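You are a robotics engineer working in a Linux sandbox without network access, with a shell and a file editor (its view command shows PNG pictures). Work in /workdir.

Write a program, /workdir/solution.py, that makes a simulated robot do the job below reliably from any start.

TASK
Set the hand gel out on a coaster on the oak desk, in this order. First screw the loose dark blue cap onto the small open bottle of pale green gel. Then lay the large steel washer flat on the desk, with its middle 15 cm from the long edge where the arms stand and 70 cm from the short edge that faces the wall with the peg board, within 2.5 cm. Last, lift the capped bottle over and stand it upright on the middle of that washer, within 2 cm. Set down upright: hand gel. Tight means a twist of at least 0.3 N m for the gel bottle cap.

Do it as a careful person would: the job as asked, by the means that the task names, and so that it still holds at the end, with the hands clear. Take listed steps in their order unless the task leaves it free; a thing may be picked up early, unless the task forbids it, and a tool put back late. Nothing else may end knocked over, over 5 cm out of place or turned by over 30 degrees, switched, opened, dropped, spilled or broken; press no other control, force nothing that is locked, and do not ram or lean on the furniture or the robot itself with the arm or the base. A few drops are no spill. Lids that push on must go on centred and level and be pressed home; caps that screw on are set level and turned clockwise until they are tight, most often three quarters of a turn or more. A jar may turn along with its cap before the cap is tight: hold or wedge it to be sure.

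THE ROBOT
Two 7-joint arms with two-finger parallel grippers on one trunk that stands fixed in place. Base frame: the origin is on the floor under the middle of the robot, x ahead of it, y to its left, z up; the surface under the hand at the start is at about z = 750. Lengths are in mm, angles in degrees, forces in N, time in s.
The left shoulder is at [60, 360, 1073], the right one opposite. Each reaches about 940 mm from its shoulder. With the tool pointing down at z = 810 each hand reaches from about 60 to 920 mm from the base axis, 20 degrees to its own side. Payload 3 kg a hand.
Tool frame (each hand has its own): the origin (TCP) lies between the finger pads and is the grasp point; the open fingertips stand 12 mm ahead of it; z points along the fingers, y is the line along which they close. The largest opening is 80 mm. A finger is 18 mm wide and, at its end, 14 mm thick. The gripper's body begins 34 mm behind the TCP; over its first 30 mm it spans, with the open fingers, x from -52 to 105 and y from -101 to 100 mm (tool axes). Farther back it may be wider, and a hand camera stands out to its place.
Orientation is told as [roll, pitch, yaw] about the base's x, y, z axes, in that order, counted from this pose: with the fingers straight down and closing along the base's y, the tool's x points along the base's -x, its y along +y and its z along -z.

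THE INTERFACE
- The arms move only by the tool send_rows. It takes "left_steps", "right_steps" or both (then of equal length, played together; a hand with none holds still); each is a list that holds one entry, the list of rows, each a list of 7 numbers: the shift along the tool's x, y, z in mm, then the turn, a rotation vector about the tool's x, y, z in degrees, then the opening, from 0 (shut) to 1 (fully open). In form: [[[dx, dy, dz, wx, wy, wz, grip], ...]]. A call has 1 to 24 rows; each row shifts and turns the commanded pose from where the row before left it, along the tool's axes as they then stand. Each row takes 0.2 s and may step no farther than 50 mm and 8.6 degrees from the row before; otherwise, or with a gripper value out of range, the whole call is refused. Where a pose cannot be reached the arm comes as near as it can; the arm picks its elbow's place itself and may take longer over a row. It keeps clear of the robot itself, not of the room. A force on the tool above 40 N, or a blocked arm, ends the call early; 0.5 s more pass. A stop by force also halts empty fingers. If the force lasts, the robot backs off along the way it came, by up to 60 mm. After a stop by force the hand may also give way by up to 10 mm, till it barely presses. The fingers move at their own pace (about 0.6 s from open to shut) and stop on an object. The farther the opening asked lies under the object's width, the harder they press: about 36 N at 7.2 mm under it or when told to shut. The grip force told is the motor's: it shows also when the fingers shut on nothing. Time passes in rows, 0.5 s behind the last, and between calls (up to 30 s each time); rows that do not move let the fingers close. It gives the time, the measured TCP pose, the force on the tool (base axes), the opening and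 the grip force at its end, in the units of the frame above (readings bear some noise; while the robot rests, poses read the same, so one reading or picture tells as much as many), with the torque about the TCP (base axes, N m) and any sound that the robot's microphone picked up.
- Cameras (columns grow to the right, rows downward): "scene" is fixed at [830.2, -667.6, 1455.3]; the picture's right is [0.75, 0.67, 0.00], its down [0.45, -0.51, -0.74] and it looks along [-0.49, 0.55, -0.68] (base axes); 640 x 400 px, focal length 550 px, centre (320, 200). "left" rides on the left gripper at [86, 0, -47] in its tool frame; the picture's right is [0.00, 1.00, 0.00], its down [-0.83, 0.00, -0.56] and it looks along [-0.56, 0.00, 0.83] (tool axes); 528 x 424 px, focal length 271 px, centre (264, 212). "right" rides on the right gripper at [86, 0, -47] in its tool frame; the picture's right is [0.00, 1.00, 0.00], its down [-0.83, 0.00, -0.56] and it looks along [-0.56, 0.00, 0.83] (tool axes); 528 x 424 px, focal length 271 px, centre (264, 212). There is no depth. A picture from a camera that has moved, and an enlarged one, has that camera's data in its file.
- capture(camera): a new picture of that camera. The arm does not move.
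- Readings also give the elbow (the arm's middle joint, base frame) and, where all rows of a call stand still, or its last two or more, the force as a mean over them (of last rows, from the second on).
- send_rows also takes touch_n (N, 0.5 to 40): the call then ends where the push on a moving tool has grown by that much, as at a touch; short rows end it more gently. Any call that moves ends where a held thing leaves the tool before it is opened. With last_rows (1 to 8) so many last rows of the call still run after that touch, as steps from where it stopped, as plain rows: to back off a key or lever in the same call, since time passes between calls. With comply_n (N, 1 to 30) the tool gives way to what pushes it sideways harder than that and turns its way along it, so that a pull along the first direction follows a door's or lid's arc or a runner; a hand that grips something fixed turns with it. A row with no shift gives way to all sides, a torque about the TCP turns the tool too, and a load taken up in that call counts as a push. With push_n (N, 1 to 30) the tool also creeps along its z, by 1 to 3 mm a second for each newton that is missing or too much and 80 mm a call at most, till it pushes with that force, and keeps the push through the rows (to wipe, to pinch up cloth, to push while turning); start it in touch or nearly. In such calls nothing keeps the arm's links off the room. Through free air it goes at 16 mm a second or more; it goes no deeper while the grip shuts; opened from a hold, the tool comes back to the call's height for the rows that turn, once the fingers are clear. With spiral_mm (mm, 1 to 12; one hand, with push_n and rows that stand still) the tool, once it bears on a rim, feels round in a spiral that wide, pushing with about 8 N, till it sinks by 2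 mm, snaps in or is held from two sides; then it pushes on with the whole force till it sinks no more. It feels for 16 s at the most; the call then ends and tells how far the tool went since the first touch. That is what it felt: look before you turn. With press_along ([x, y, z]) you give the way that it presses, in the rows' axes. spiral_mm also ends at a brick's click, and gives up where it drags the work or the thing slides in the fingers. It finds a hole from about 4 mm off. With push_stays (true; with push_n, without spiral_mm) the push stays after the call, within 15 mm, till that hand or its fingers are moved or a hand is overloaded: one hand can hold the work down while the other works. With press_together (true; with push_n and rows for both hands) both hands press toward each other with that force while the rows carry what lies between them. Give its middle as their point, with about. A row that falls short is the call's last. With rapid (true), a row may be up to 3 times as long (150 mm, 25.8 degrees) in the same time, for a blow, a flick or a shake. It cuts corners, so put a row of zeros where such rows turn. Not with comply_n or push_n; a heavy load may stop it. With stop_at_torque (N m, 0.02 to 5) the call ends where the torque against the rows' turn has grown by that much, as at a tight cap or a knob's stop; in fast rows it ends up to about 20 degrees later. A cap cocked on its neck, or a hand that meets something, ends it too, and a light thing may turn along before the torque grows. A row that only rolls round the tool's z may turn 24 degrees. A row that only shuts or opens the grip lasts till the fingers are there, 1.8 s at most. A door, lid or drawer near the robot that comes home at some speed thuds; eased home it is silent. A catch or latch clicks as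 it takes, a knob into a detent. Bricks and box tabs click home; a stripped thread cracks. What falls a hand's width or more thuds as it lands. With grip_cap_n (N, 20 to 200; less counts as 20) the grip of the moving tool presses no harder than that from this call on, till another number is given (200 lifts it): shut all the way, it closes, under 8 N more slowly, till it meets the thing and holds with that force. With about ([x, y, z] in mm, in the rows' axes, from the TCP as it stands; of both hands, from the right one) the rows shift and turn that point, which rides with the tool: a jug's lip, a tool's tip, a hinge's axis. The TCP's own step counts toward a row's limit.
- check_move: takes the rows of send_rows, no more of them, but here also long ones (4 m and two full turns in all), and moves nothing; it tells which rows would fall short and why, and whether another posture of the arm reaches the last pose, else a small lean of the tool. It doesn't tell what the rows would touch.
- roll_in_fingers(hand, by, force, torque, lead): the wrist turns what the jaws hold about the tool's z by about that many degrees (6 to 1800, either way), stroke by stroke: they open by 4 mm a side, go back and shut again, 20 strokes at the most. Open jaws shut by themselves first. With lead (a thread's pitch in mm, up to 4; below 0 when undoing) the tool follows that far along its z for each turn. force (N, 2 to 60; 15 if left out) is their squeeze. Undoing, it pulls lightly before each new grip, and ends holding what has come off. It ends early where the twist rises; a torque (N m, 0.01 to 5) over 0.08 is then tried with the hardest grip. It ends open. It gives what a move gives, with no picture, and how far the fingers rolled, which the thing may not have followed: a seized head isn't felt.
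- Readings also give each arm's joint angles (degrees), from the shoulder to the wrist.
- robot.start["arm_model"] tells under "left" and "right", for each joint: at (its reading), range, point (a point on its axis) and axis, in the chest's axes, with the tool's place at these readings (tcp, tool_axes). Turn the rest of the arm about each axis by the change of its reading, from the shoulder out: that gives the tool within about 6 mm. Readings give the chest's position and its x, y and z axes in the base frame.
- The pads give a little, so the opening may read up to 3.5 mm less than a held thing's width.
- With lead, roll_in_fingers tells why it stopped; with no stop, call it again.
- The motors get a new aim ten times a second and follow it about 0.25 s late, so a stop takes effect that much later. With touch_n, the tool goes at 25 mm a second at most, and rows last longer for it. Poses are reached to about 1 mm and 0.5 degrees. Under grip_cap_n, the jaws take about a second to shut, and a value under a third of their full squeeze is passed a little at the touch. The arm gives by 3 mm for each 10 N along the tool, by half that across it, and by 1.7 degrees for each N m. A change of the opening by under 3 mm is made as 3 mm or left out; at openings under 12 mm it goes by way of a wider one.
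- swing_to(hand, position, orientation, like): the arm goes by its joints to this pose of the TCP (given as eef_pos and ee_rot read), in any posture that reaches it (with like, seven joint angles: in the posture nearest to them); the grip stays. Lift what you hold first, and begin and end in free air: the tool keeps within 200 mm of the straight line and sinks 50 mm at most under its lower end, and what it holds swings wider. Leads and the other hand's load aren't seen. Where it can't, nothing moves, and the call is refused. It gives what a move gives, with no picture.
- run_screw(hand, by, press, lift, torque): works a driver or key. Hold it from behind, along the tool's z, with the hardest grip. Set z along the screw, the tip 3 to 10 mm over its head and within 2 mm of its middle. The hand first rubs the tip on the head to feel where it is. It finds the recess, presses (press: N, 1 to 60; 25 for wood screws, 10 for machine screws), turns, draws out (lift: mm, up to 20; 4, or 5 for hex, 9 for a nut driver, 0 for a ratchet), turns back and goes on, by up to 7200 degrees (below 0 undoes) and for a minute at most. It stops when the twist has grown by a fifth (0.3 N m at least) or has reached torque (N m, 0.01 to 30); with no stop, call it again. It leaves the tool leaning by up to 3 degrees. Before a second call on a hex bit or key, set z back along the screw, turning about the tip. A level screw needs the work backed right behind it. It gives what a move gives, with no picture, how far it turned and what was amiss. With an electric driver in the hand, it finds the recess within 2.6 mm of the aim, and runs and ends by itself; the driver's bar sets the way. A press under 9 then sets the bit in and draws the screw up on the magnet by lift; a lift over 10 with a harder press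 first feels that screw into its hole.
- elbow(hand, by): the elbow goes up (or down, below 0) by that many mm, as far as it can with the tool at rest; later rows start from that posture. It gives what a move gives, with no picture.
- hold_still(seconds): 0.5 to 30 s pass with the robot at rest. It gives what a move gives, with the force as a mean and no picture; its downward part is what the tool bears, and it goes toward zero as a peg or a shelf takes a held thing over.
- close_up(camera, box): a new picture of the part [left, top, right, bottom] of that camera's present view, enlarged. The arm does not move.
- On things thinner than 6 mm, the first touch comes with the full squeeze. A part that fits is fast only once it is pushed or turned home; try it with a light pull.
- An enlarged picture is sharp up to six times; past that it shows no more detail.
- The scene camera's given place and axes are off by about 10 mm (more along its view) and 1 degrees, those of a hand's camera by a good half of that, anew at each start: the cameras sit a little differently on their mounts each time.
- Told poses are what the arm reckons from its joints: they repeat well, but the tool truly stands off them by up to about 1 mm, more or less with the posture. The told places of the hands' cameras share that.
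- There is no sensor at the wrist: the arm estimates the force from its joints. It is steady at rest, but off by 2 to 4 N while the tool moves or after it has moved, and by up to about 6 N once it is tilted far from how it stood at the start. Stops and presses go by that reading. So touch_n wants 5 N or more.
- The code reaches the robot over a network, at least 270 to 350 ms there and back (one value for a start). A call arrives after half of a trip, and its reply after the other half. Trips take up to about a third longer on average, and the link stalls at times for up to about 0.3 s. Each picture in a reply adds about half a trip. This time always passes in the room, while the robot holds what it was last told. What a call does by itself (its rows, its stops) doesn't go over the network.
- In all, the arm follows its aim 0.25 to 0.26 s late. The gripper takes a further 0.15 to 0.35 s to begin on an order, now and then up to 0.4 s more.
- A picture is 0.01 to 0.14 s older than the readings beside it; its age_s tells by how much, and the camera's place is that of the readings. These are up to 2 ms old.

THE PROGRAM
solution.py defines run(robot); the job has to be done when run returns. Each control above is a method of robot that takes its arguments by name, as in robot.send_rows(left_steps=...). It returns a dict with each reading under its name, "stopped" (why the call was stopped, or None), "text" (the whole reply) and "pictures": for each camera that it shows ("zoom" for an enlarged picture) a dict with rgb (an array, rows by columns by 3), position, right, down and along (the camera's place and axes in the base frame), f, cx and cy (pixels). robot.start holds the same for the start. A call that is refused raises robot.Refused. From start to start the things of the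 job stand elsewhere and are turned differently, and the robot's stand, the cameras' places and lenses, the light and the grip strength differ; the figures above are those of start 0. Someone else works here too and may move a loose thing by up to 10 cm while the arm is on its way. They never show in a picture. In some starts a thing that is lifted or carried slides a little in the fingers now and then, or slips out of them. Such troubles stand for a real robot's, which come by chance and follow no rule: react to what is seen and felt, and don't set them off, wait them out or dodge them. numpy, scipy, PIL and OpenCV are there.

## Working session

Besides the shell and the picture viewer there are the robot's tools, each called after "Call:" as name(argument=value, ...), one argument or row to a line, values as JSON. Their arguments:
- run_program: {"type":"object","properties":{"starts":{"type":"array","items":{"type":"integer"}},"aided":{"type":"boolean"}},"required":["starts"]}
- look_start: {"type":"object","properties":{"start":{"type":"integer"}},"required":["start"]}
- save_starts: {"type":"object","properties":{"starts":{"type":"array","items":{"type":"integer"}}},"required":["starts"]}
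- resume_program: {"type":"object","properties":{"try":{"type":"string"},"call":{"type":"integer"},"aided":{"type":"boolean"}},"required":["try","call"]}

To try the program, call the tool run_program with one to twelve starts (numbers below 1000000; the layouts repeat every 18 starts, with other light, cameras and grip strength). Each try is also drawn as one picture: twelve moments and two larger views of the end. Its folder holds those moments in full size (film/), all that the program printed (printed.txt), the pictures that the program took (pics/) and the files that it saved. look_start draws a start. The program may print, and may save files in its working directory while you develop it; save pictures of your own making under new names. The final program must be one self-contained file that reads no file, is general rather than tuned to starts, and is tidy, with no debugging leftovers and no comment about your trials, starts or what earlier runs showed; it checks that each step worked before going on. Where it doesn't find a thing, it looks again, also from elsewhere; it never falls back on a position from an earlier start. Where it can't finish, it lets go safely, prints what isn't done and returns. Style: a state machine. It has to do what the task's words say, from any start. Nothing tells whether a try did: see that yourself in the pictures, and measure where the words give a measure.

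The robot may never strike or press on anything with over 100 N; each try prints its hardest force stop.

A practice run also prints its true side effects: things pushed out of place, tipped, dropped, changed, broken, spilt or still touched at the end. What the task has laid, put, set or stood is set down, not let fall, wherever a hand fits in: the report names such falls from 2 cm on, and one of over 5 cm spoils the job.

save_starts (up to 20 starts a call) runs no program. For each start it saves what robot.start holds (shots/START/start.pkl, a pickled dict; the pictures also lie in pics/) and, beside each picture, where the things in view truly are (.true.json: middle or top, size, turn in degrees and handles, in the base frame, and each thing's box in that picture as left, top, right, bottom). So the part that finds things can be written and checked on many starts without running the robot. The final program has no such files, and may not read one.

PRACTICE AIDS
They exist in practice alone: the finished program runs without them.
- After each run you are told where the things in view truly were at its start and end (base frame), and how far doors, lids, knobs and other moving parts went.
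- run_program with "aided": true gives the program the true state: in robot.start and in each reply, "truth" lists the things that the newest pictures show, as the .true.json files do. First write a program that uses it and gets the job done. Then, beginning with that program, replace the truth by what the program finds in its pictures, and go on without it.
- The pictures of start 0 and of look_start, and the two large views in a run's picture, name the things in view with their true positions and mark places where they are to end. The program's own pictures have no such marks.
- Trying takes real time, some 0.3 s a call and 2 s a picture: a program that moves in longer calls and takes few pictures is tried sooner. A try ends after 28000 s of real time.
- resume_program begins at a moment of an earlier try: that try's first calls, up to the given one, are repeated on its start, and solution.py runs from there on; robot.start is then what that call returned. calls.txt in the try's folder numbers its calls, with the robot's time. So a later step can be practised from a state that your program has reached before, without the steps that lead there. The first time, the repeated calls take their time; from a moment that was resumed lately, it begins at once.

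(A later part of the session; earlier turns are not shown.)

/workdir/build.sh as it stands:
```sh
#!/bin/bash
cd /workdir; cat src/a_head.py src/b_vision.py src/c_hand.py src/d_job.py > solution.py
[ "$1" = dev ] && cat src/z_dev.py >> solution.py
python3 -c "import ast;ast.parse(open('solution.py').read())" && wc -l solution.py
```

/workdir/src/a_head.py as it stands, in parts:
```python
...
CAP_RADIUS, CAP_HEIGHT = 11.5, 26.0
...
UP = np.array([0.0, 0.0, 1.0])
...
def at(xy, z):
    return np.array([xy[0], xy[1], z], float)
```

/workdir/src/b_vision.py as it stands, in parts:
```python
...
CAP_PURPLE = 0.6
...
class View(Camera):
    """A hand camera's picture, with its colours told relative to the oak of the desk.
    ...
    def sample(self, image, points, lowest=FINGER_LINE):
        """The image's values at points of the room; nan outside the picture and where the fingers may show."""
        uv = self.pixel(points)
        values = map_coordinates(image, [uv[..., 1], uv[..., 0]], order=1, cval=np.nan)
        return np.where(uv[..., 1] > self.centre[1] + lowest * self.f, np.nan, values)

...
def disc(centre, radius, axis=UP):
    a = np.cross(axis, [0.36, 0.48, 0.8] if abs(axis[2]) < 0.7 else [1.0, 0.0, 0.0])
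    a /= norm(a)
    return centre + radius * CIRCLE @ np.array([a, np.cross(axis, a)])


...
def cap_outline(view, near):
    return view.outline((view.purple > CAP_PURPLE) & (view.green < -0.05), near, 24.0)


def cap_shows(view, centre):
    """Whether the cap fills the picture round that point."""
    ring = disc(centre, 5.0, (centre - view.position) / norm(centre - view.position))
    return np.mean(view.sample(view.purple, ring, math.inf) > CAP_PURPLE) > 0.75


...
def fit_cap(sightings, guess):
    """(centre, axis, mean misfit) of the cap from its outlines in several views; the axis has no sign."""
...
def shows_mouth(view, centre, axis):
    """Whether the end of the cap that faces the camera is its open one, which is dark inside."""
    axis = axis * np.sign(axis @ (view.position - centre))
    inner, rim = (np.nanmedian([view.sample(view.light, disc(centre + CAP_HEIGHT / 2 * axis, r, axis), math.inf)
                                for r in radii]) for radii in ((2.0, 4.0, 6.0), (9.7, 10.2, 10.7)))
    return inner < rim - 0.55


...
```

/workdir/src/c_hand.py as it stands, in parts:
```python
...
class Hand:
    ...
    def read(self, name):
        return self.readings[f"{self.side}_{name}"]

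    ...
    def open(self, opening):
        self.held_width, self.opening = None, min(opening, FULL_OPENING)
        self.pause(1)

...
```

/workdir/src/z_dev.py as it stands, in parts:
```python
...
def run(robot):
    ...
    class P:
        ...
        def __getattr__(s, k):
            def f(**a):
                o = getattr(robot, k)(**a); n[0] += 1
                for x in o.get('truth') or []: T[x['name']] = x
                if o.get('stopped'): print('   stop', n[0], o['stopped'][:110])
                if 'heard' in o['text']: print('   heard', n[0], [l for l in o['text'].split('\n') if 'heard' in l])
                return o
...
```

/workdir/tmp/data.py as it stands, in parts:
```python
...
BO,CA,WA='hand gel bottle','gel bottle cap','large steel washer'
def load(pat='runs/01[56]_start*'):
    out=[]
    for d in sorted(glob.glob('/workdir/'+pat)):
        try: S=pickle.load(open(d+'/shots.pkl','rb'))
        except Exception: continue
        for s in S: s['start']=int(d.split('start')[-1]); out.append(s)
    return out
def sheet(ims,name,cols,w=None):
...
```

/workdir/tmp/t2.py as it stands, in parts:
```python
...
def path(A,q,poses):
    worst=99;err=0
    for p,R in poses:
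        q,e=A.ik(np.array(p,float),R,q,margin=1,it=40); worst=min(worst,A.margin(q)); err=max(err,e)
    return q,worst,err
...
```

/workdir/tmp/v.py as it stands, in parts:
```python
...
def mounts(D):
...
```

View /workdir/runs/022_start6/film.png

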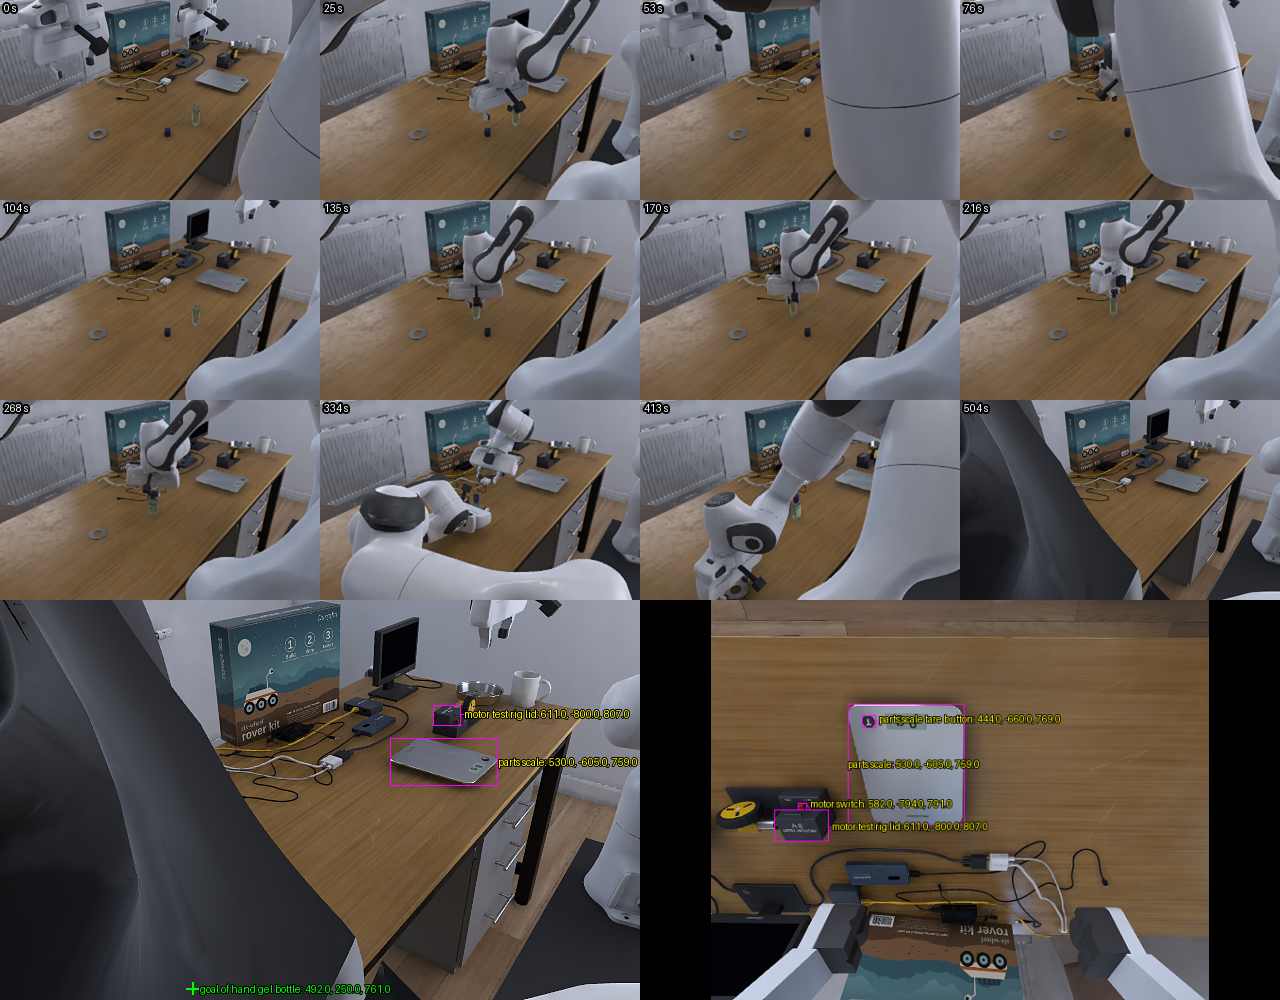

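```bash
cd /workdir && cat tmp/data.py tmp/v.py; ls runs/022_start6/pics/*.png | xargs -n1 basename | tr '\n' ' '; sed -n 120,140p runs/022_start6/calls.txt | cut -c1-150; cat runs/022_start6/pics/126_zoom.json
```

```text
import pickle,glob,numpy as np,cv2
BO,CA,WA='hand gel bottle','gel bottle cap','large steel washer'
def load(pat='runs/01[56]_start*'):
    out=[]
    for d in sorted(glob.glob('/workdir/'+pat)):
        try: S=pickle.load(open(d+'/shots.pkl','rb'))
        except Exception: continue
        for s in S: s['start']=int(d.split('start')[-1]); out.append(s)
    return out
def sheet(ims,name,cols,w=None):
    o=[]
    for im in ims:
        if im.dtype!=np.uint8: im=np.clip(im*255,0,255).astype(np.uint8)
        if im.ndim==2: im=np.dstack([im]*3)
        if w: im=cv2.resize(im,(w,int(im.shape[0]*w/im.shape[1])),interpolation=cv2.INTER_AREA)
        o.append(im)
    H=max(i.shape[0] for i in o);W=max(i.shape[1] for i in o); rows=-(-len(o)//cols)
    big=np.zeros((rows*H,cols*W,3),np.uint8)
    for k,im in enumerate(o): big[k//cols*H:k//cols*H+im.shape[0],k%cols*W:k%cols*W+im.shape[1]]=im
    cv2.imwrite('/workdir/tmp/'+name+'.png',big[:,:,::-1])
import sys; sys.path.insert(0,'/workdir/tmp')
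from data import *
exec(open('/workdir/src/a_head.py').read()+open('/workdir/src/b_vision.py').read())
def draw(pic,v,pts,outline=None):
    im=pic['rgb'].copy()
    if pts is not None: cv2.polylines(im,[cv2.convexHull((v.pixel(pts)*8).astype(np.int32))],True,(255,255,0),1,cv2.LINE_AA,3)
    return im
def mounts(D):
    M={}
    for st in sorted({s['start'] for s in D}):
        S=[s for s in D if s['start']==st and s['tag']=='calib']
        if not S: continue
        C=at(S[0]['truth'][CA]['centre'],763); sg=[]
        for s in S:
            v=View(s['pic'],np.zeros(6)); sg.append((v,cap_outline(v,C)))
        M[st]=calibrate(sg,C+5)+(sg,S,C)
    return M
000_left.png 000_right.png 000_scene.png 005_right.png 008_right.png 012_right.png 015_right.png 019_zoom.png 022_zoom.png 026_zoom.png 029_zoom.png 033_zoom.png 036_zoom.png 040_zoom.png 043_zoom.png 050_left.png 054_left.png 058_left.png 061_zoom.png 065_zoom.png 068_zoom.png 072_zoom.png 076_zoom.png 079_zoom.png 083_zoom.png 086_zoom.png 092_left.png 096_left.png 101_right.png 102_zoom.png 106_right.png 125_right.png 126_zoom.png 130_right.png 131_zoom.png 134_zoom.png 137_right.png 138_zoom.png 142_right.png 161_right.png 162_zoom.png 165_right.png 166_zoom.png 169_zoom.png 173_zoom.png 183_right.png 184_zoom.png 192_zoom.png 232_right.png 233_zoom.png 236_zoom.png 240_zoom.png 256_right.png 257_zoom.png 260_zoom.png 267_left.png 307_left.png 311_left.png 332_left.png 338_right.png 341_right.png 342_zoom.png 345_zoom.png 350_zoom.png 361_right.png 362_zoom.png 373_zoom.png 380_left.png 381_zoom.png 384_zoom.png 120 154.7 s capture
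121 158.3 s send_rows
122 159.4 s send_rows
123 160.4 s send_rows
124 161.4 s send_rows
125 164.3 s send_rows
126 165.7 s send_rows
127 167.4 s send_rows
128 170.1 s send_rows
129 171.6 s send_rows
130 173.0 s send_rows
131 174.3 s send_rows
132 175.7 s send_rows
133 177.3 s send_rows
134 177.7 s check_move
135 179.3 s send_rows
136 179.6 s capture
137 180.3 s close_up
138 181.1 s check_move
139 183.4 s send_rows
140 183.7 s capture
{"position": [599.6, -165.3, 1000.4], "right": [0.7098, 0.7044, 0.0058], "down": [0.6815, -0.6887, 0.2475], "along": [0.1783, -0.1716, -0.9689], "f": 1017.6, "cx": 234.0, "cy": 450.3, "age_s": 0.032}
```

```bash
cd /workdir && cat >> tmp/data.py <<'E'
import json
def pic(path):
    p=json.load(open(path+'.json')); p['rgb']=cv2.imread(path+'.png')[:,:,::-1].copy(); return p
E
cat > tmp/s.py <<'E'
import sys; sys.path.insert(0,'/workdir/tmp')
from data import *
d=glob.glob('/workdir/runs/'+sys.argv[1]+'*')[0]
ims=[]
for n in sys.argv[2:]:
    f=glob.glob(f'{d}/pics/{int(n):03d}_*.png')[0]
    im=pic(f[:-4])['rgb']; cv2.putText(im,n,(4,22),0,0.8,(255,255,0),2); ims.append(im)
sheet(ims,'s',min(4,len(ims)),w=380 if len(ims)>2 else None)
E
python3 tmp/s.py 022_start6 130 131 134 165 166 169 173 184
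```

```text
(no output)
```

View /workdir/tmp/s.png

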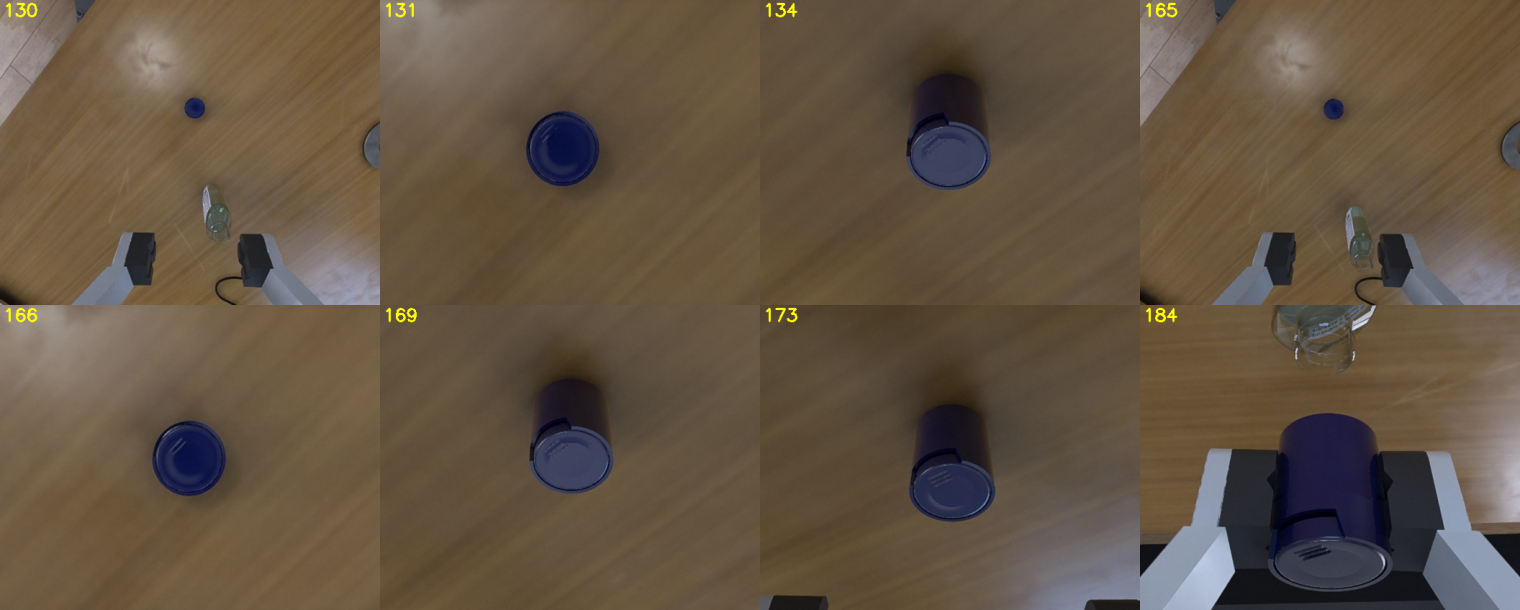

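```bash
cd /workdir && python3 - <<'E'
import sys; sys.path.insert(0,'tmp')
from data import *
D=load('runs/021_start*')
print([(i,s['tag'],s['truth'][CA]['tilt'] if CA in s['truth'] else None) for i,s in enumerate(D)])
ims=[]
for i,s in enumerate(D):
    im=s['pic']['rgb'].copy(); cv2.putText(im,f"{i} {s['tag']}",(4,30),0,1,(255,255,0),2); ims.append(im)
sheet(ims,'s',6,w=250)
E
```

```text
[(0, 'lying', 90), (1, 'lying', 90), (2, 'lying', 90), (3, 'lying', 90), (4, 'upside', 180), (5, 'upside', 180), (6, 'upside', 180), (7, 'upside', 180), (8, 'lying', 90), (9, 'lying', 90), (10, 'lying', 90), (11, 'lying', 90), (12, 'upright', 0), (13, 'upright', 0), (14, 'upright', 0), (15, 'upright', 0)]
```

View /workdir/tmp/s.png

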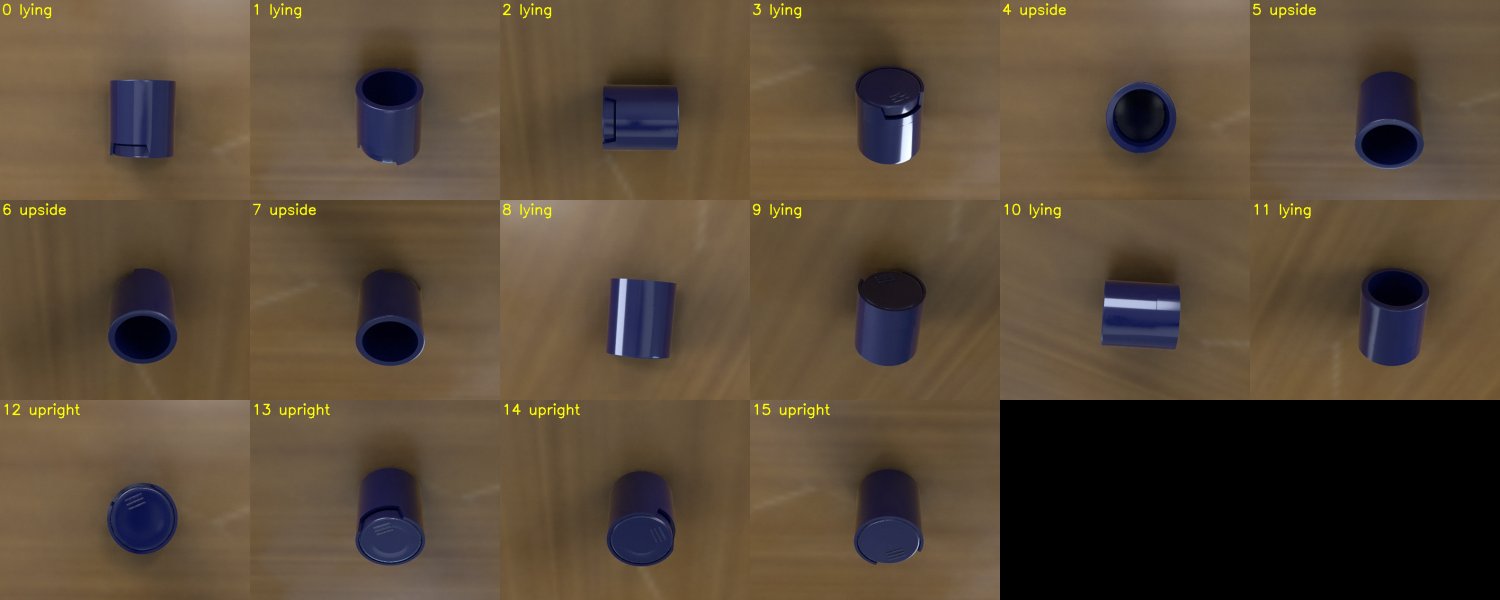

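```bash
cd /workdir && cat > tmp/v7.py <<'E'
from v import *
def contrast(view, centre, axis):
    axis = axis * np.sign(axis @ (view.position - centre))
    out=[]
    for img in (view.light, view.light+view.blue):
        inner, rim = (np.nanmedian([view.sample(img, disc(centre + CAP_HEIGHT / 2 * axis, r, axis), math.inf) for r in radii]) for radii in ((2.0, 4.0, 6.0), (9.7, 10.2, 10.7)))
        out.append(inner-rim)
    return np.round(out,2)
D=load('runs/021_start*'); mt=np.array([-4.6,-6.6,-2.8,0,-0.1,-0.8])
for g in range(4):
    S=D[4*g:4*g+4]; C=np.array(S[0]['truth'][CA]['centre'],float)
    V=[View(s['pic'],mt) for s in S]; sg=[(v,cap_outline(v,C)) for v in V]
    for k in (1,2,3):
        c,a,m=fit_cap([sg[0],sg[k]],C)
        print(S[0]['tag'],k,c.round(1),a.round(2),round(m,2),contrast(V[0],c,a),contrast(V[k],c,a))
D=load(); M=mounts(D)
for st,(mt,xy,e,sg,S,C) in M.items():
    print(st,[contrast(v,at(xy,763),UP).tolist() for v,_ in sg])
E
cd tmp && python3 v7.py
```

```text
lying 1 [ 517.5 -330.9  761.9] [1.   0.01 0.  ] 0.33 [0.18 0.3 ] [-1.46 -0.71]
lying 2 [ 517.3 -330.9  762.2] [1. 0. 0.] 0.34 [-0.01  0.27] [0.01 0.3 ]
lying 3 [ 517.3 -330.7  761.8] [ 1.    0.01 -0.  ] 0.29 [0.01 0.24] [-0.02  0.09]
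upside 1 [ 524.9 -330.4  763.9] [0.04 0.01 1.  ] 0.2 [-1.22 -1.13] [-2.22 -1.43]
upside 2 [ 525.1 -330.   763.2] [ 0.05 -0.03  1.  ] 0.25 [-1.08 -1.1 ] [-1.97 -1.42]
upside 3 [ 524.9 -329.7  762.6] [ 0.06 -0.05  1.  ] 0.25 [-1.12 -1.1 ] [-2.06 -1.27]
lying 1 [ 521.6 -334.5  762.5] [-0.39  0.92 -0.01] 0.26 [-0.13  0.14] [-0.09 -0.03]
lying 2 [ 521.5 -334.6  761.8] [-0.4   0.92 -0.  ] 0.27 [-0.07  0.11] [-0.03  0.03]
lying 3 [ 521.5 -334.4  761.8] [-0.39  0.92  0.02] 0.18 [-0.12  0.1 ] [-1.64 -0.83]
upright 1 [ 527.2 -330.8  763.6] [-0.  0.  1.] 0.26 [-0.41  0.  ] [0.04 0.07]
upright 2 [ 527.5 -330.9  763.6] [-0.    0.01  1.  ] 0.23 [-0.47 -0.03] [-0.02  0.04]
upright 3 [ 527.  -330.7  762.3] [0.05 0.01 1.  ] 0.29 [-0.46 -0.06] [-0.02  0.08]
6 [[0.17000000178813934, 0.15000000596046448], [0.20000000298023224, 0.1599999964237213], [-0.10999999940395355, 0.029999999329447746], [0.03999999910593033, 0.1599999964237213]]
7 [[0.11999999731779099, 0.11999999731779099], [0.18000000715255737, 0.14000000059604645], [-0.029999999329447746, 0.07000000029802322], [-0.3400000035762787, 0.03999999910593033]]
8 [[0.1599999964237213, 0.1599999964237213], [0.2199999988079071, 0.1599999964237213], [-0.05999999865889549, 0.09000000357627869], [-0.019999999552965164, 0.15000000596046448]]
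9 [[-0.019999999552965164, 0.10000000149011612], [0.1899999976158142, 0.14000000059604645], [-0.029999999329447746, 0.05999999865889549], [-0.20000000298023224, 0.07999999821186066]]
10 [[0.17000000178813934, 0.15000000596046448], [0.20000000298023224, 0.18000000715255737], [-0.14000000059604645, 0.03999999910593033], [-0.009999999776482582, 0.11999999731779099]]
11 [[0.019999999552965164, 0.07000000029802322], [0.019999999552965164, 0.10000000149011612], [-0.019999999552965164, 0.07999999821186066], [-0.10999999940395355, 0.10000000149011612]]
12 [[0.009999999776482582, 0.10999999940395355], [0.2199999988079071, 0.18000000715255737], [-0.009999999776482582, 0.07000000029802322], [-0.11999999731779099, 0.10000000149011612]]
13 [[0.07000000029802322, 0.10999999940395355], [0.15000000596046448, 0.11999999731779099], [-0.10999999940395355, 0.03999999910593033], [-0.10000000149011612, 0.10000000149011612]]
```

```bash
cd /workdir && python3 - <<'E'
import re
p='src/b_vision.py'; s=open(p).read()
s=s.replace('''    inner, rim = (np.nanmedian([view.sample(view.light, disc(centre + CAP_HEIGHT / 2 * axis, r, axis), math.inf)
                                for r in radii]) for radii in ((2.0, 4.0, 6.0), (9.7, 10.2, 10.7)))
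    return inner < rim - 0.55''','''    end, blue_light = centre + CAP_HEIGHT / 2 * axis, view.light + view.blue
    inner, rim = (np.nanmedian([view.sample(blue_light, disc(end, r, axis), math.inf) for r in radii])
                  for radii in ((2.0, 4.0, 6.0), (9.7, 10.2, 10.7)))
    return inner < rim - 0.38''')
s=s.replace("math.inf) > CAP_PURPLE) > 0.75","math.inf) > CAP_PURPLE) > 0.6")
open(p,'w').write(s)
p='src/z_dev.py'; s=open(p).read()
s=s.replace("if o.get('stopped'): print('   stop', n[0], o['stopped'][:110])","if o.get('stopped') and 'as much as was asked' not in o['stopped']: print('   stop', n[0], o['stopped'][:110])")
s+="    print('\\n' + '.' * 1500)\n"
open(p,'w').write(s)
E
./build.sh dev
```

```text
1378 solution.py
```

Call:
run_program(
  starts=[7,12,13],
  aided=true,
)

```text
start 7: the program ran to its end; ended at 1163 s after 1012 calls; force stops 0; side effects: none; picture: runs/023_start7/film.png
truly, at the start (base frame, mm): hand gel bottle middle [407.0, 12.0, 794.0], turned 90.0 degrees; large steel washer middle [705.0, 21.0, 752.0], turned -124.0 degrees; oak desk top top [525.0, 250.0, 750.0], turned -90.0 degrees; blue press top middle [550.0, -50.0, 774.0], turned to 0.0 degrees (shut 0.0, open 20.0); gel bottle cap middle [550.0, -50.0, 760.0], turned -90.0 degrees; rechargeable battery middle [687.0, 479.0, 778.0], turned 95.0 degrees; rechargeable battery middle [723.0, 479.0, 778.0], turned -16.0 degrees; rechargeable battery middle [687.0, 515.0, 778.0], turned 58.0 degrees; rechargeable battery middle [723.0, 515.0, 778.0], turned -53.0 degrees; battery rack middle [705.0, 515.0, 761.0], turned -90.0 degrees; rechargeable battery middle [687.0, 551.0, 778.0], turned 21.0 degrees; test button middle [810.0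, 485.0, 786.0], slid to -0.0 (shut 0.0, open 2.0); rechargeable battery middle [723.0, 551.0, 778.0], turned -90.0 degrees; battery tester lid middle [861.0, 485.0, 806.0], turned to -0.0 degrees (shut 0.0, open 125.0); battery tester middle [842.0, 485.0, 779.0], turned -90.0 degrees
truly, at the end (base frame, mm): hand gel bottle middle [407.0, 12.0, 794.0], turned 90.0 degrees; large steel washer middle [705.0, 21.0, 752.0], turned -124.0 degrees; oak desk top top [525.0, 250.0, 750.0], turned -90.0 degrees; parts scale tare button middle [494.0, -610.0, 769.0], slid to -0.0 (shut 0.0, open 2.0); parts scale middle [580.0, -555.0, 759.0], turned -90.0 degrees; rechargeable battery middle [687.0, 551.0, 778.0], turned 21.0 degrees; rechargeable battery middle [687.0, 515.0, 778.0], turned 58.0 degrees; motor switch middle [632.0, -744.0, 791.0], slid to 0.0 (shut 0.0, open 12.0); rechargeable battery middle [687.0, 479.0, 778.0], turned 95.0 degrees; motor test rig lid middle [661.0, -750.0, 807.0], turned to -0.0 degrees (shut 0.0, open 125.0)
truly, parts that move: blue press top turns from 0 (shut) to 20 (open) degrees: 0 at the start, 0 to 0 on the way, 0 at the end; test button slides from 0 (shut) to 2 (open) mm: -0 at the start, -0 to -0 on the way, -0 at the end; battery tester lid turns from 0 (shut) to 125 (open) degrees: -0 at the start, -0 to -0 on the way, -0 at the end; parts scale tare button slides from 0 (shut) to 2 (open) mm: -0 at the start, -0 to -0 on the way, -0 at the end; heat dial turns from -135 (shut) to 135 (open) degrees: -135 at the start, -135 to -135 on the way, -135 at the end; soldering station button slides from 0 (shut) to 2 (open) mm: -0 at the start, -0 to -0 on the way, -0 at the end; motor switch slides from 0 (shut) to 12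 (open) mm: 0 at the start, 0 to 0 on the way, 0 at the end; motor test rig lid turns from 0 (shut) to 125 (open) degrees: -0 at the start, -0 to -0 on the way, -0 at the end
'c': [550.2, -50.2]} y0 | h[407, 12, 794]y90t0 g[550, -50, 760]y-90t0 l[705, 21, 752]y-124t0
Setback in SURVEY: the desk's edge toward the peg board is not to be found.
take_stock call 845 t970 {'c': [550.2, -50.2]} y0 | h[407, 12, 794]y90t0 g[550, -50, 760]y-90t0 l[705, 21, 752]y-124t0
survey call 928 t1064 {'c': [550.2, -50.2]} y0 | h[407, 12, 794]y90t0 g[550, -50, 760]y-90t0 l[705, 21, 752]y-124t0
Setback in SURVEY: the desk's edge toward the peg board is not to be found.
take_stock call 929 t1066 {'c': [550.2, -50.2]} y0 | h[407, 12, 794]y90t0 g[550, -50, 760]y-90t0 l[705, 21, 752]y-124t0
survey call 1011 t1161 {'c': [550.2, -50.1]} y0 | h[407, 12, 794]y90t0 g[550, -50, 760]y-90t0 l[705, 21, 752]y-124t0
Setback in SURVEY: the desk's edge toward the peg board is not to be found.
Not done: screwing the cap tight; laying the washer in its place; standing the bottle on the washer.
mounts [-1.1  1.3 -1.6 -0.1  0.1 -0.8] [  0.9  -1.9 -11.1   0.1   0.7   0.3] goal None true [540. 300.]

..........................................................................................................................................................................................................................................................................................................................................................................................................................................................................................................................................................................................................................................................................................................................................................................................................................................................................................................................................................................................................................................................................................................................................................................................................................................................................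..................................................................................................................................................................................................................................................................................

start 12: the program ran to its end; ended at 933 s after 702 calls; force stops 0; side effects: none; picture: runs/023_start12/film.png
truly, at the start (base frame, mm): hand gel bottle middle [408.0, -395.0, 794.0], turned -102.0 degrees; large steel washer middle [635.0, 33.0, 752.0], turned 52.0 degrees; oak desk top top [525.0, 200.0, 750.0], turned -90.0 degrees; blue press top middle [550.0, -100.0, 774.0], turned to 0.0 degrees (shut 0.0, open 20.0); gel bottle cap middle [550.0, -100.0, 760.0], turned -90.0 degrees; parts scale middle [580.0, -605.0, 759.0], turned -90.0 degrees; rechargeable battery middle [687.0, 429.0, 778.0], turned 95.0 degrees; rechargeable battery middle [723.0, 429.0, 778.0], turned -16.0 degrees; parts scale tare button middle [494.0, -660.0, 769.0], slid to -0.0 (shut 0.0, open 2.0); rechargeable battery middle [687.0, 465.0, 778.0], turned 58.0 degrees; rechargeable battery middle [723.0, 465.0, 778.0], turned -53.0 degrees
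truly, at the end (base frame, mm): hand gel bottle middle [558.0, 41.0, 794.0], turned -93.0 degrees; large steel washer middle [539.0, 250.0, 752.0], turned 49.0 degrees; oak desk top top [525.0, 200.0, 750.0], turned -90.0 degrees; parts scale tare button middle [494.0, -660.0, 769.0], slid to -0.0 (shut 0.0, open 2.0); parts scale middle [580.0, -605.0, 759.0], turned -90.0 degrees; rechargeable battery middle [687.0, 501.0, 778.0], turned 21.0 degrees; rechargeable battery middle [687.0, 465.0, 778.0], turned 58.0 degrees; rechargeable battery middle [687.0, 429.0, 778.0], turned 95.0 degrees
truly, parts that move: blue press top turns from 0 (shut) to 20 (open) degrees: 0 at the start, 0 to 0 on the way, 0 at the end; parts scale tare button slides from 0 (shut) to 2 (open) mm: -0 at the start, -0 to -0 on the way, -0 at the end; heat dial turns from -135 (shut) to 135 (open) degrees: -135 at the start, -135 to -135 on the way, -135 at the end; test button slides from 0 (shut) to 2 (open) mm: -0 at the start, -0 to -0 on the way, -0 at the end; battery tester lid turns from 0 (shut) to 125 (open) degrees: -0 at the start, -0 to -0 on the way, -0 at the end; front thumb screw turns from 0 (shut) to 720 (open) degrees: 0 at the start, 0 to 0 on the way, 0 at the end
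t0 g[559, 41, 836]y22t0 l[539, 250, 752]y49t0
stand_bottle call 599 t806 {'c': [560.0, 40.0], 'b': [560.0, 40.0], 'w': [539.2, 250.2]} y88 | h[560, 40, 794]y-93t0 g[560, 40, 836]y22t0 l[539, 250, 752]y49t0
stand_bottle call 623 t834 {'c': [560.0, 40.0], 'b': [560.0, 40.0], 'w': [539.2, 250.2]} y86 | h[559, 40, 794]y-93t0 g[559, 40, 836]y22t0 l[539, 250, 752]y49t0
stand_bottle call 647 t862 {'c': [560.0, 40.0], 'b': [560.0, 40.0], 'w': [539.2, 250.2]} y89 | h[559, 40, 794]y-93t0 g[559, 40, 836]y22t0 l[539, 250, 752]y49t0
stand_bottle call 673 t894 {'c': [560.0, 40.0], 'b': [560.0, 40.0], 'w': [539.2, 250.2]} y85 | h[558, 40, 794]y-94t0 g[558, 40, 836]y21t0 l[539, 250, 752]y49t0
stand_bottle call 697 t924 {'c': [560.0, 40.0], 'b': [560.0, 40.0], 'w': [539.2, 250.2]} y87 | h[558, 41, 794]y-93t0 g[558, 41, 836]y22t0 l[539, 250, 752]y49t0
Not done: standing the bottle on the washer.
mounts [ 0.5 -3.2 -4.6  0.8  0.6  0.1] [ 2.7 -2.9  4.6 -0.4  0.1  0.3] goal [539.6 250.2] true [540. 250.]

.........................................................................................................................................................................................................................................................................................................................................................................................................................................................................................................................................................................................................................................................................................................................................................................................................................................................................................................................................................................................................................................................................................................................................................................................................................................................................................................................................................................................................................................................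...................................................................................................

start 13: the program ran to its end; ended at 598 s after 401 calls; force stops 0; side effects: none; picture: runs/023_start13/film.png
truly, at the start (base frame, mm): hand gel bottle middle [400.0, -402.0, 794.0], turned 102.0 degrees; large steel washer middle [790.0, 215.0, 752.0], turned -177.0 degrees; oak desk top top [475.0, 200.0, 750.0], turned -90.0 degrees; blue press top middle [500.0, -100.0, 774.0], turned to 0.0 degrees (shut 0.0, open 20.0); gel bottle cap middle [500.0, -100.0, 760.0], turned -90.0 degrees; rechargeable battery middle [637.0, 429.0, 778.0], turned 95.0 degrees; rechargeable battery middle [673.0, 429.0, 778.0], turned -16.0 degrees; rechargeable battery middle [637.0, 465.0, 778.0], turned 58.0 degrees; rechargeable battery middle [673.0, 465.0, 778.0], turned -53.0 degrees; video adapter middle [752.0, -436.0, 759.0], turned 0.0 degrees; battery rack middle [655.0, 465.0, 761.0], turned -90.0 degrees; small usb plug middle [828.0, -183.0, 753.0], turned -58.0 degrees; rechargeable battery middle [637.0, 501.0, 778.0], turned 21.0 degrees; audio lead middle [846.0, -303.0, 759.0]; test button middle [760.0, 435.0, 786.0], slid to -0.0 (shut 0.0, open 2.0); rechargeable battery middle [673.0, 501.0, 778.0], turned -90.0 degrees
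truly, at the end (base frame, mm): hand gel bottle middle [501.0, 250.0, 799.0], turned 88.0 degrees; large steel washer middle [491.0, 249.0, 752.0], turned -160.0 degrees; oak desk top top [475.0, 200.0, 750.0], turned -90.0 degrees; parts scale tare button middle [444.0, -660.0, 769.0], slid to -0.0 (shut 0.0, open 2.0); parts scale middle [530.0, -605.0, 759.0], turned -90.0 degrees; blue press top middle [501.0, 250.0, 854.0], turned to 0.0 degrees (shut 0.0, open 20.0); rechargeable battery middle [637.0, 465.0, 778.0], turned 58.0 degrees; gel bottle cap middle [501.0, 250.0, 840.0], turned 46.0 degrees; rechargeable battery middle [637.0, 429.0, 778.0], turned 95.0 degrees; rechargeable battery middle [673.0, 501.0, 778.0], turned -90.0 degrees; rechargeable battery middle [673.0, 465.0, 778.0], turned -53.0 degrees; battery rack middle [655.0, 465.0, 761.0], turned -90.0 degrees; rechargeable battery middle [673.0, 429.0, 778.0], turned -16.0 degrees; motor switch middle [582.0, -794.0, 791.0], slid to 0.0 (shut 0.0, open 12.0)
truly, parts that move: blue press top turns from 0 (shut) to 20 (open) degrees: 0 at the start, 0 to 0 on the way, 0 at the end; test button slides from 0 (shut) to 2 (open) mm: -0 at the start, -0 to -0 on the way, -0 at the end; battery tester lid turns from 0 (shut) to 125 (open) degrees: -0 at the start, -0 to -0 on the way, -0 at the end; heat dial turns from -135 (shut) to 135 (open) degrees: -135 at the start, -135 to -135 on the way, -135 at the end; parts scale tare button slides from 0 (shut) to 2 (open) mm: -0 at the start, -0 to -0 on the way, -0 at the end; microphone clip turns from 0 (shut) to 18 (open) degrees: -0 at the start, -0 to -0 on the way, -0 at the end; motor test rig lid turns from 0 (shut) to 125 (open) degrees: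 -0 at the start, -0 to -0 on the way, -0 at the end; battery charger lid turns from 0 (shut) to 125 (open) degrees: -0 at the start, -0 to -0 on the way, -0 at the end
9, -166.3], 'b': [602.9, -166.3], 'w': [548.1, 243.9]} y89 | h[602, -166, 794]y88t0 g[602, -166, 836]y46t0 l[524, 247, 752]y-160t0
lay_washer call 352 t523 {'c': [602.9, -166.3], 'b': [602.9, -166.3], 'w': [490.2, 249.1]} y89 | h[602, -166, 794]y88t0 g[602, -166, 836]y46t0 l[491, 249, 752]y-160t0
lay_washer call 355 t525 {'c': [602.9, -166.3], 'b': [602.9, -166.3], 'w': [490.4, 249.7]} y89 | h[602, -166, 794]y88t0 g[602, -166, 836]y46t0 l[491, 249, 752]y-160t0
stand_bottle call 391 t581 {'c': [502.2, 248.9], 'b': [502.2, 248.9], 'w': [491.3, 249.2]} y89 | h[501, 250, 799]y88t0 g[501, 250, 840]y46t0 l[491, 249, 752]y-160t0
The washer lies 1 mm from its place; the bottle stands on it, 11 mm from its middle.
check_result call 400 t594 {'c': [501.4, 250.8], 'b': [501.4, 250.8], 'w': [490.8, 249.5]} y86 | h[501, 250, 799]y88t0 g[501, 250, 840]y46t0 l[491, 249, 752]y-160t0
The job is done.
mounts [1.  1.9 0.1 0.7 0.1 0.4] [-1.9 -1.6 -3.   0.3 -0.7 -0.3] goal [490.2 249.1] true [490. 250.]

................................................................................................................................................................................................................................................................................................................................................................................................................................................................................................................................................................................................................................................................................................................................................................................................................................................................................................................................................................................................................................................................................................................................................................................................................................................................................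............................................................................................................................................................................................................................................................................
```

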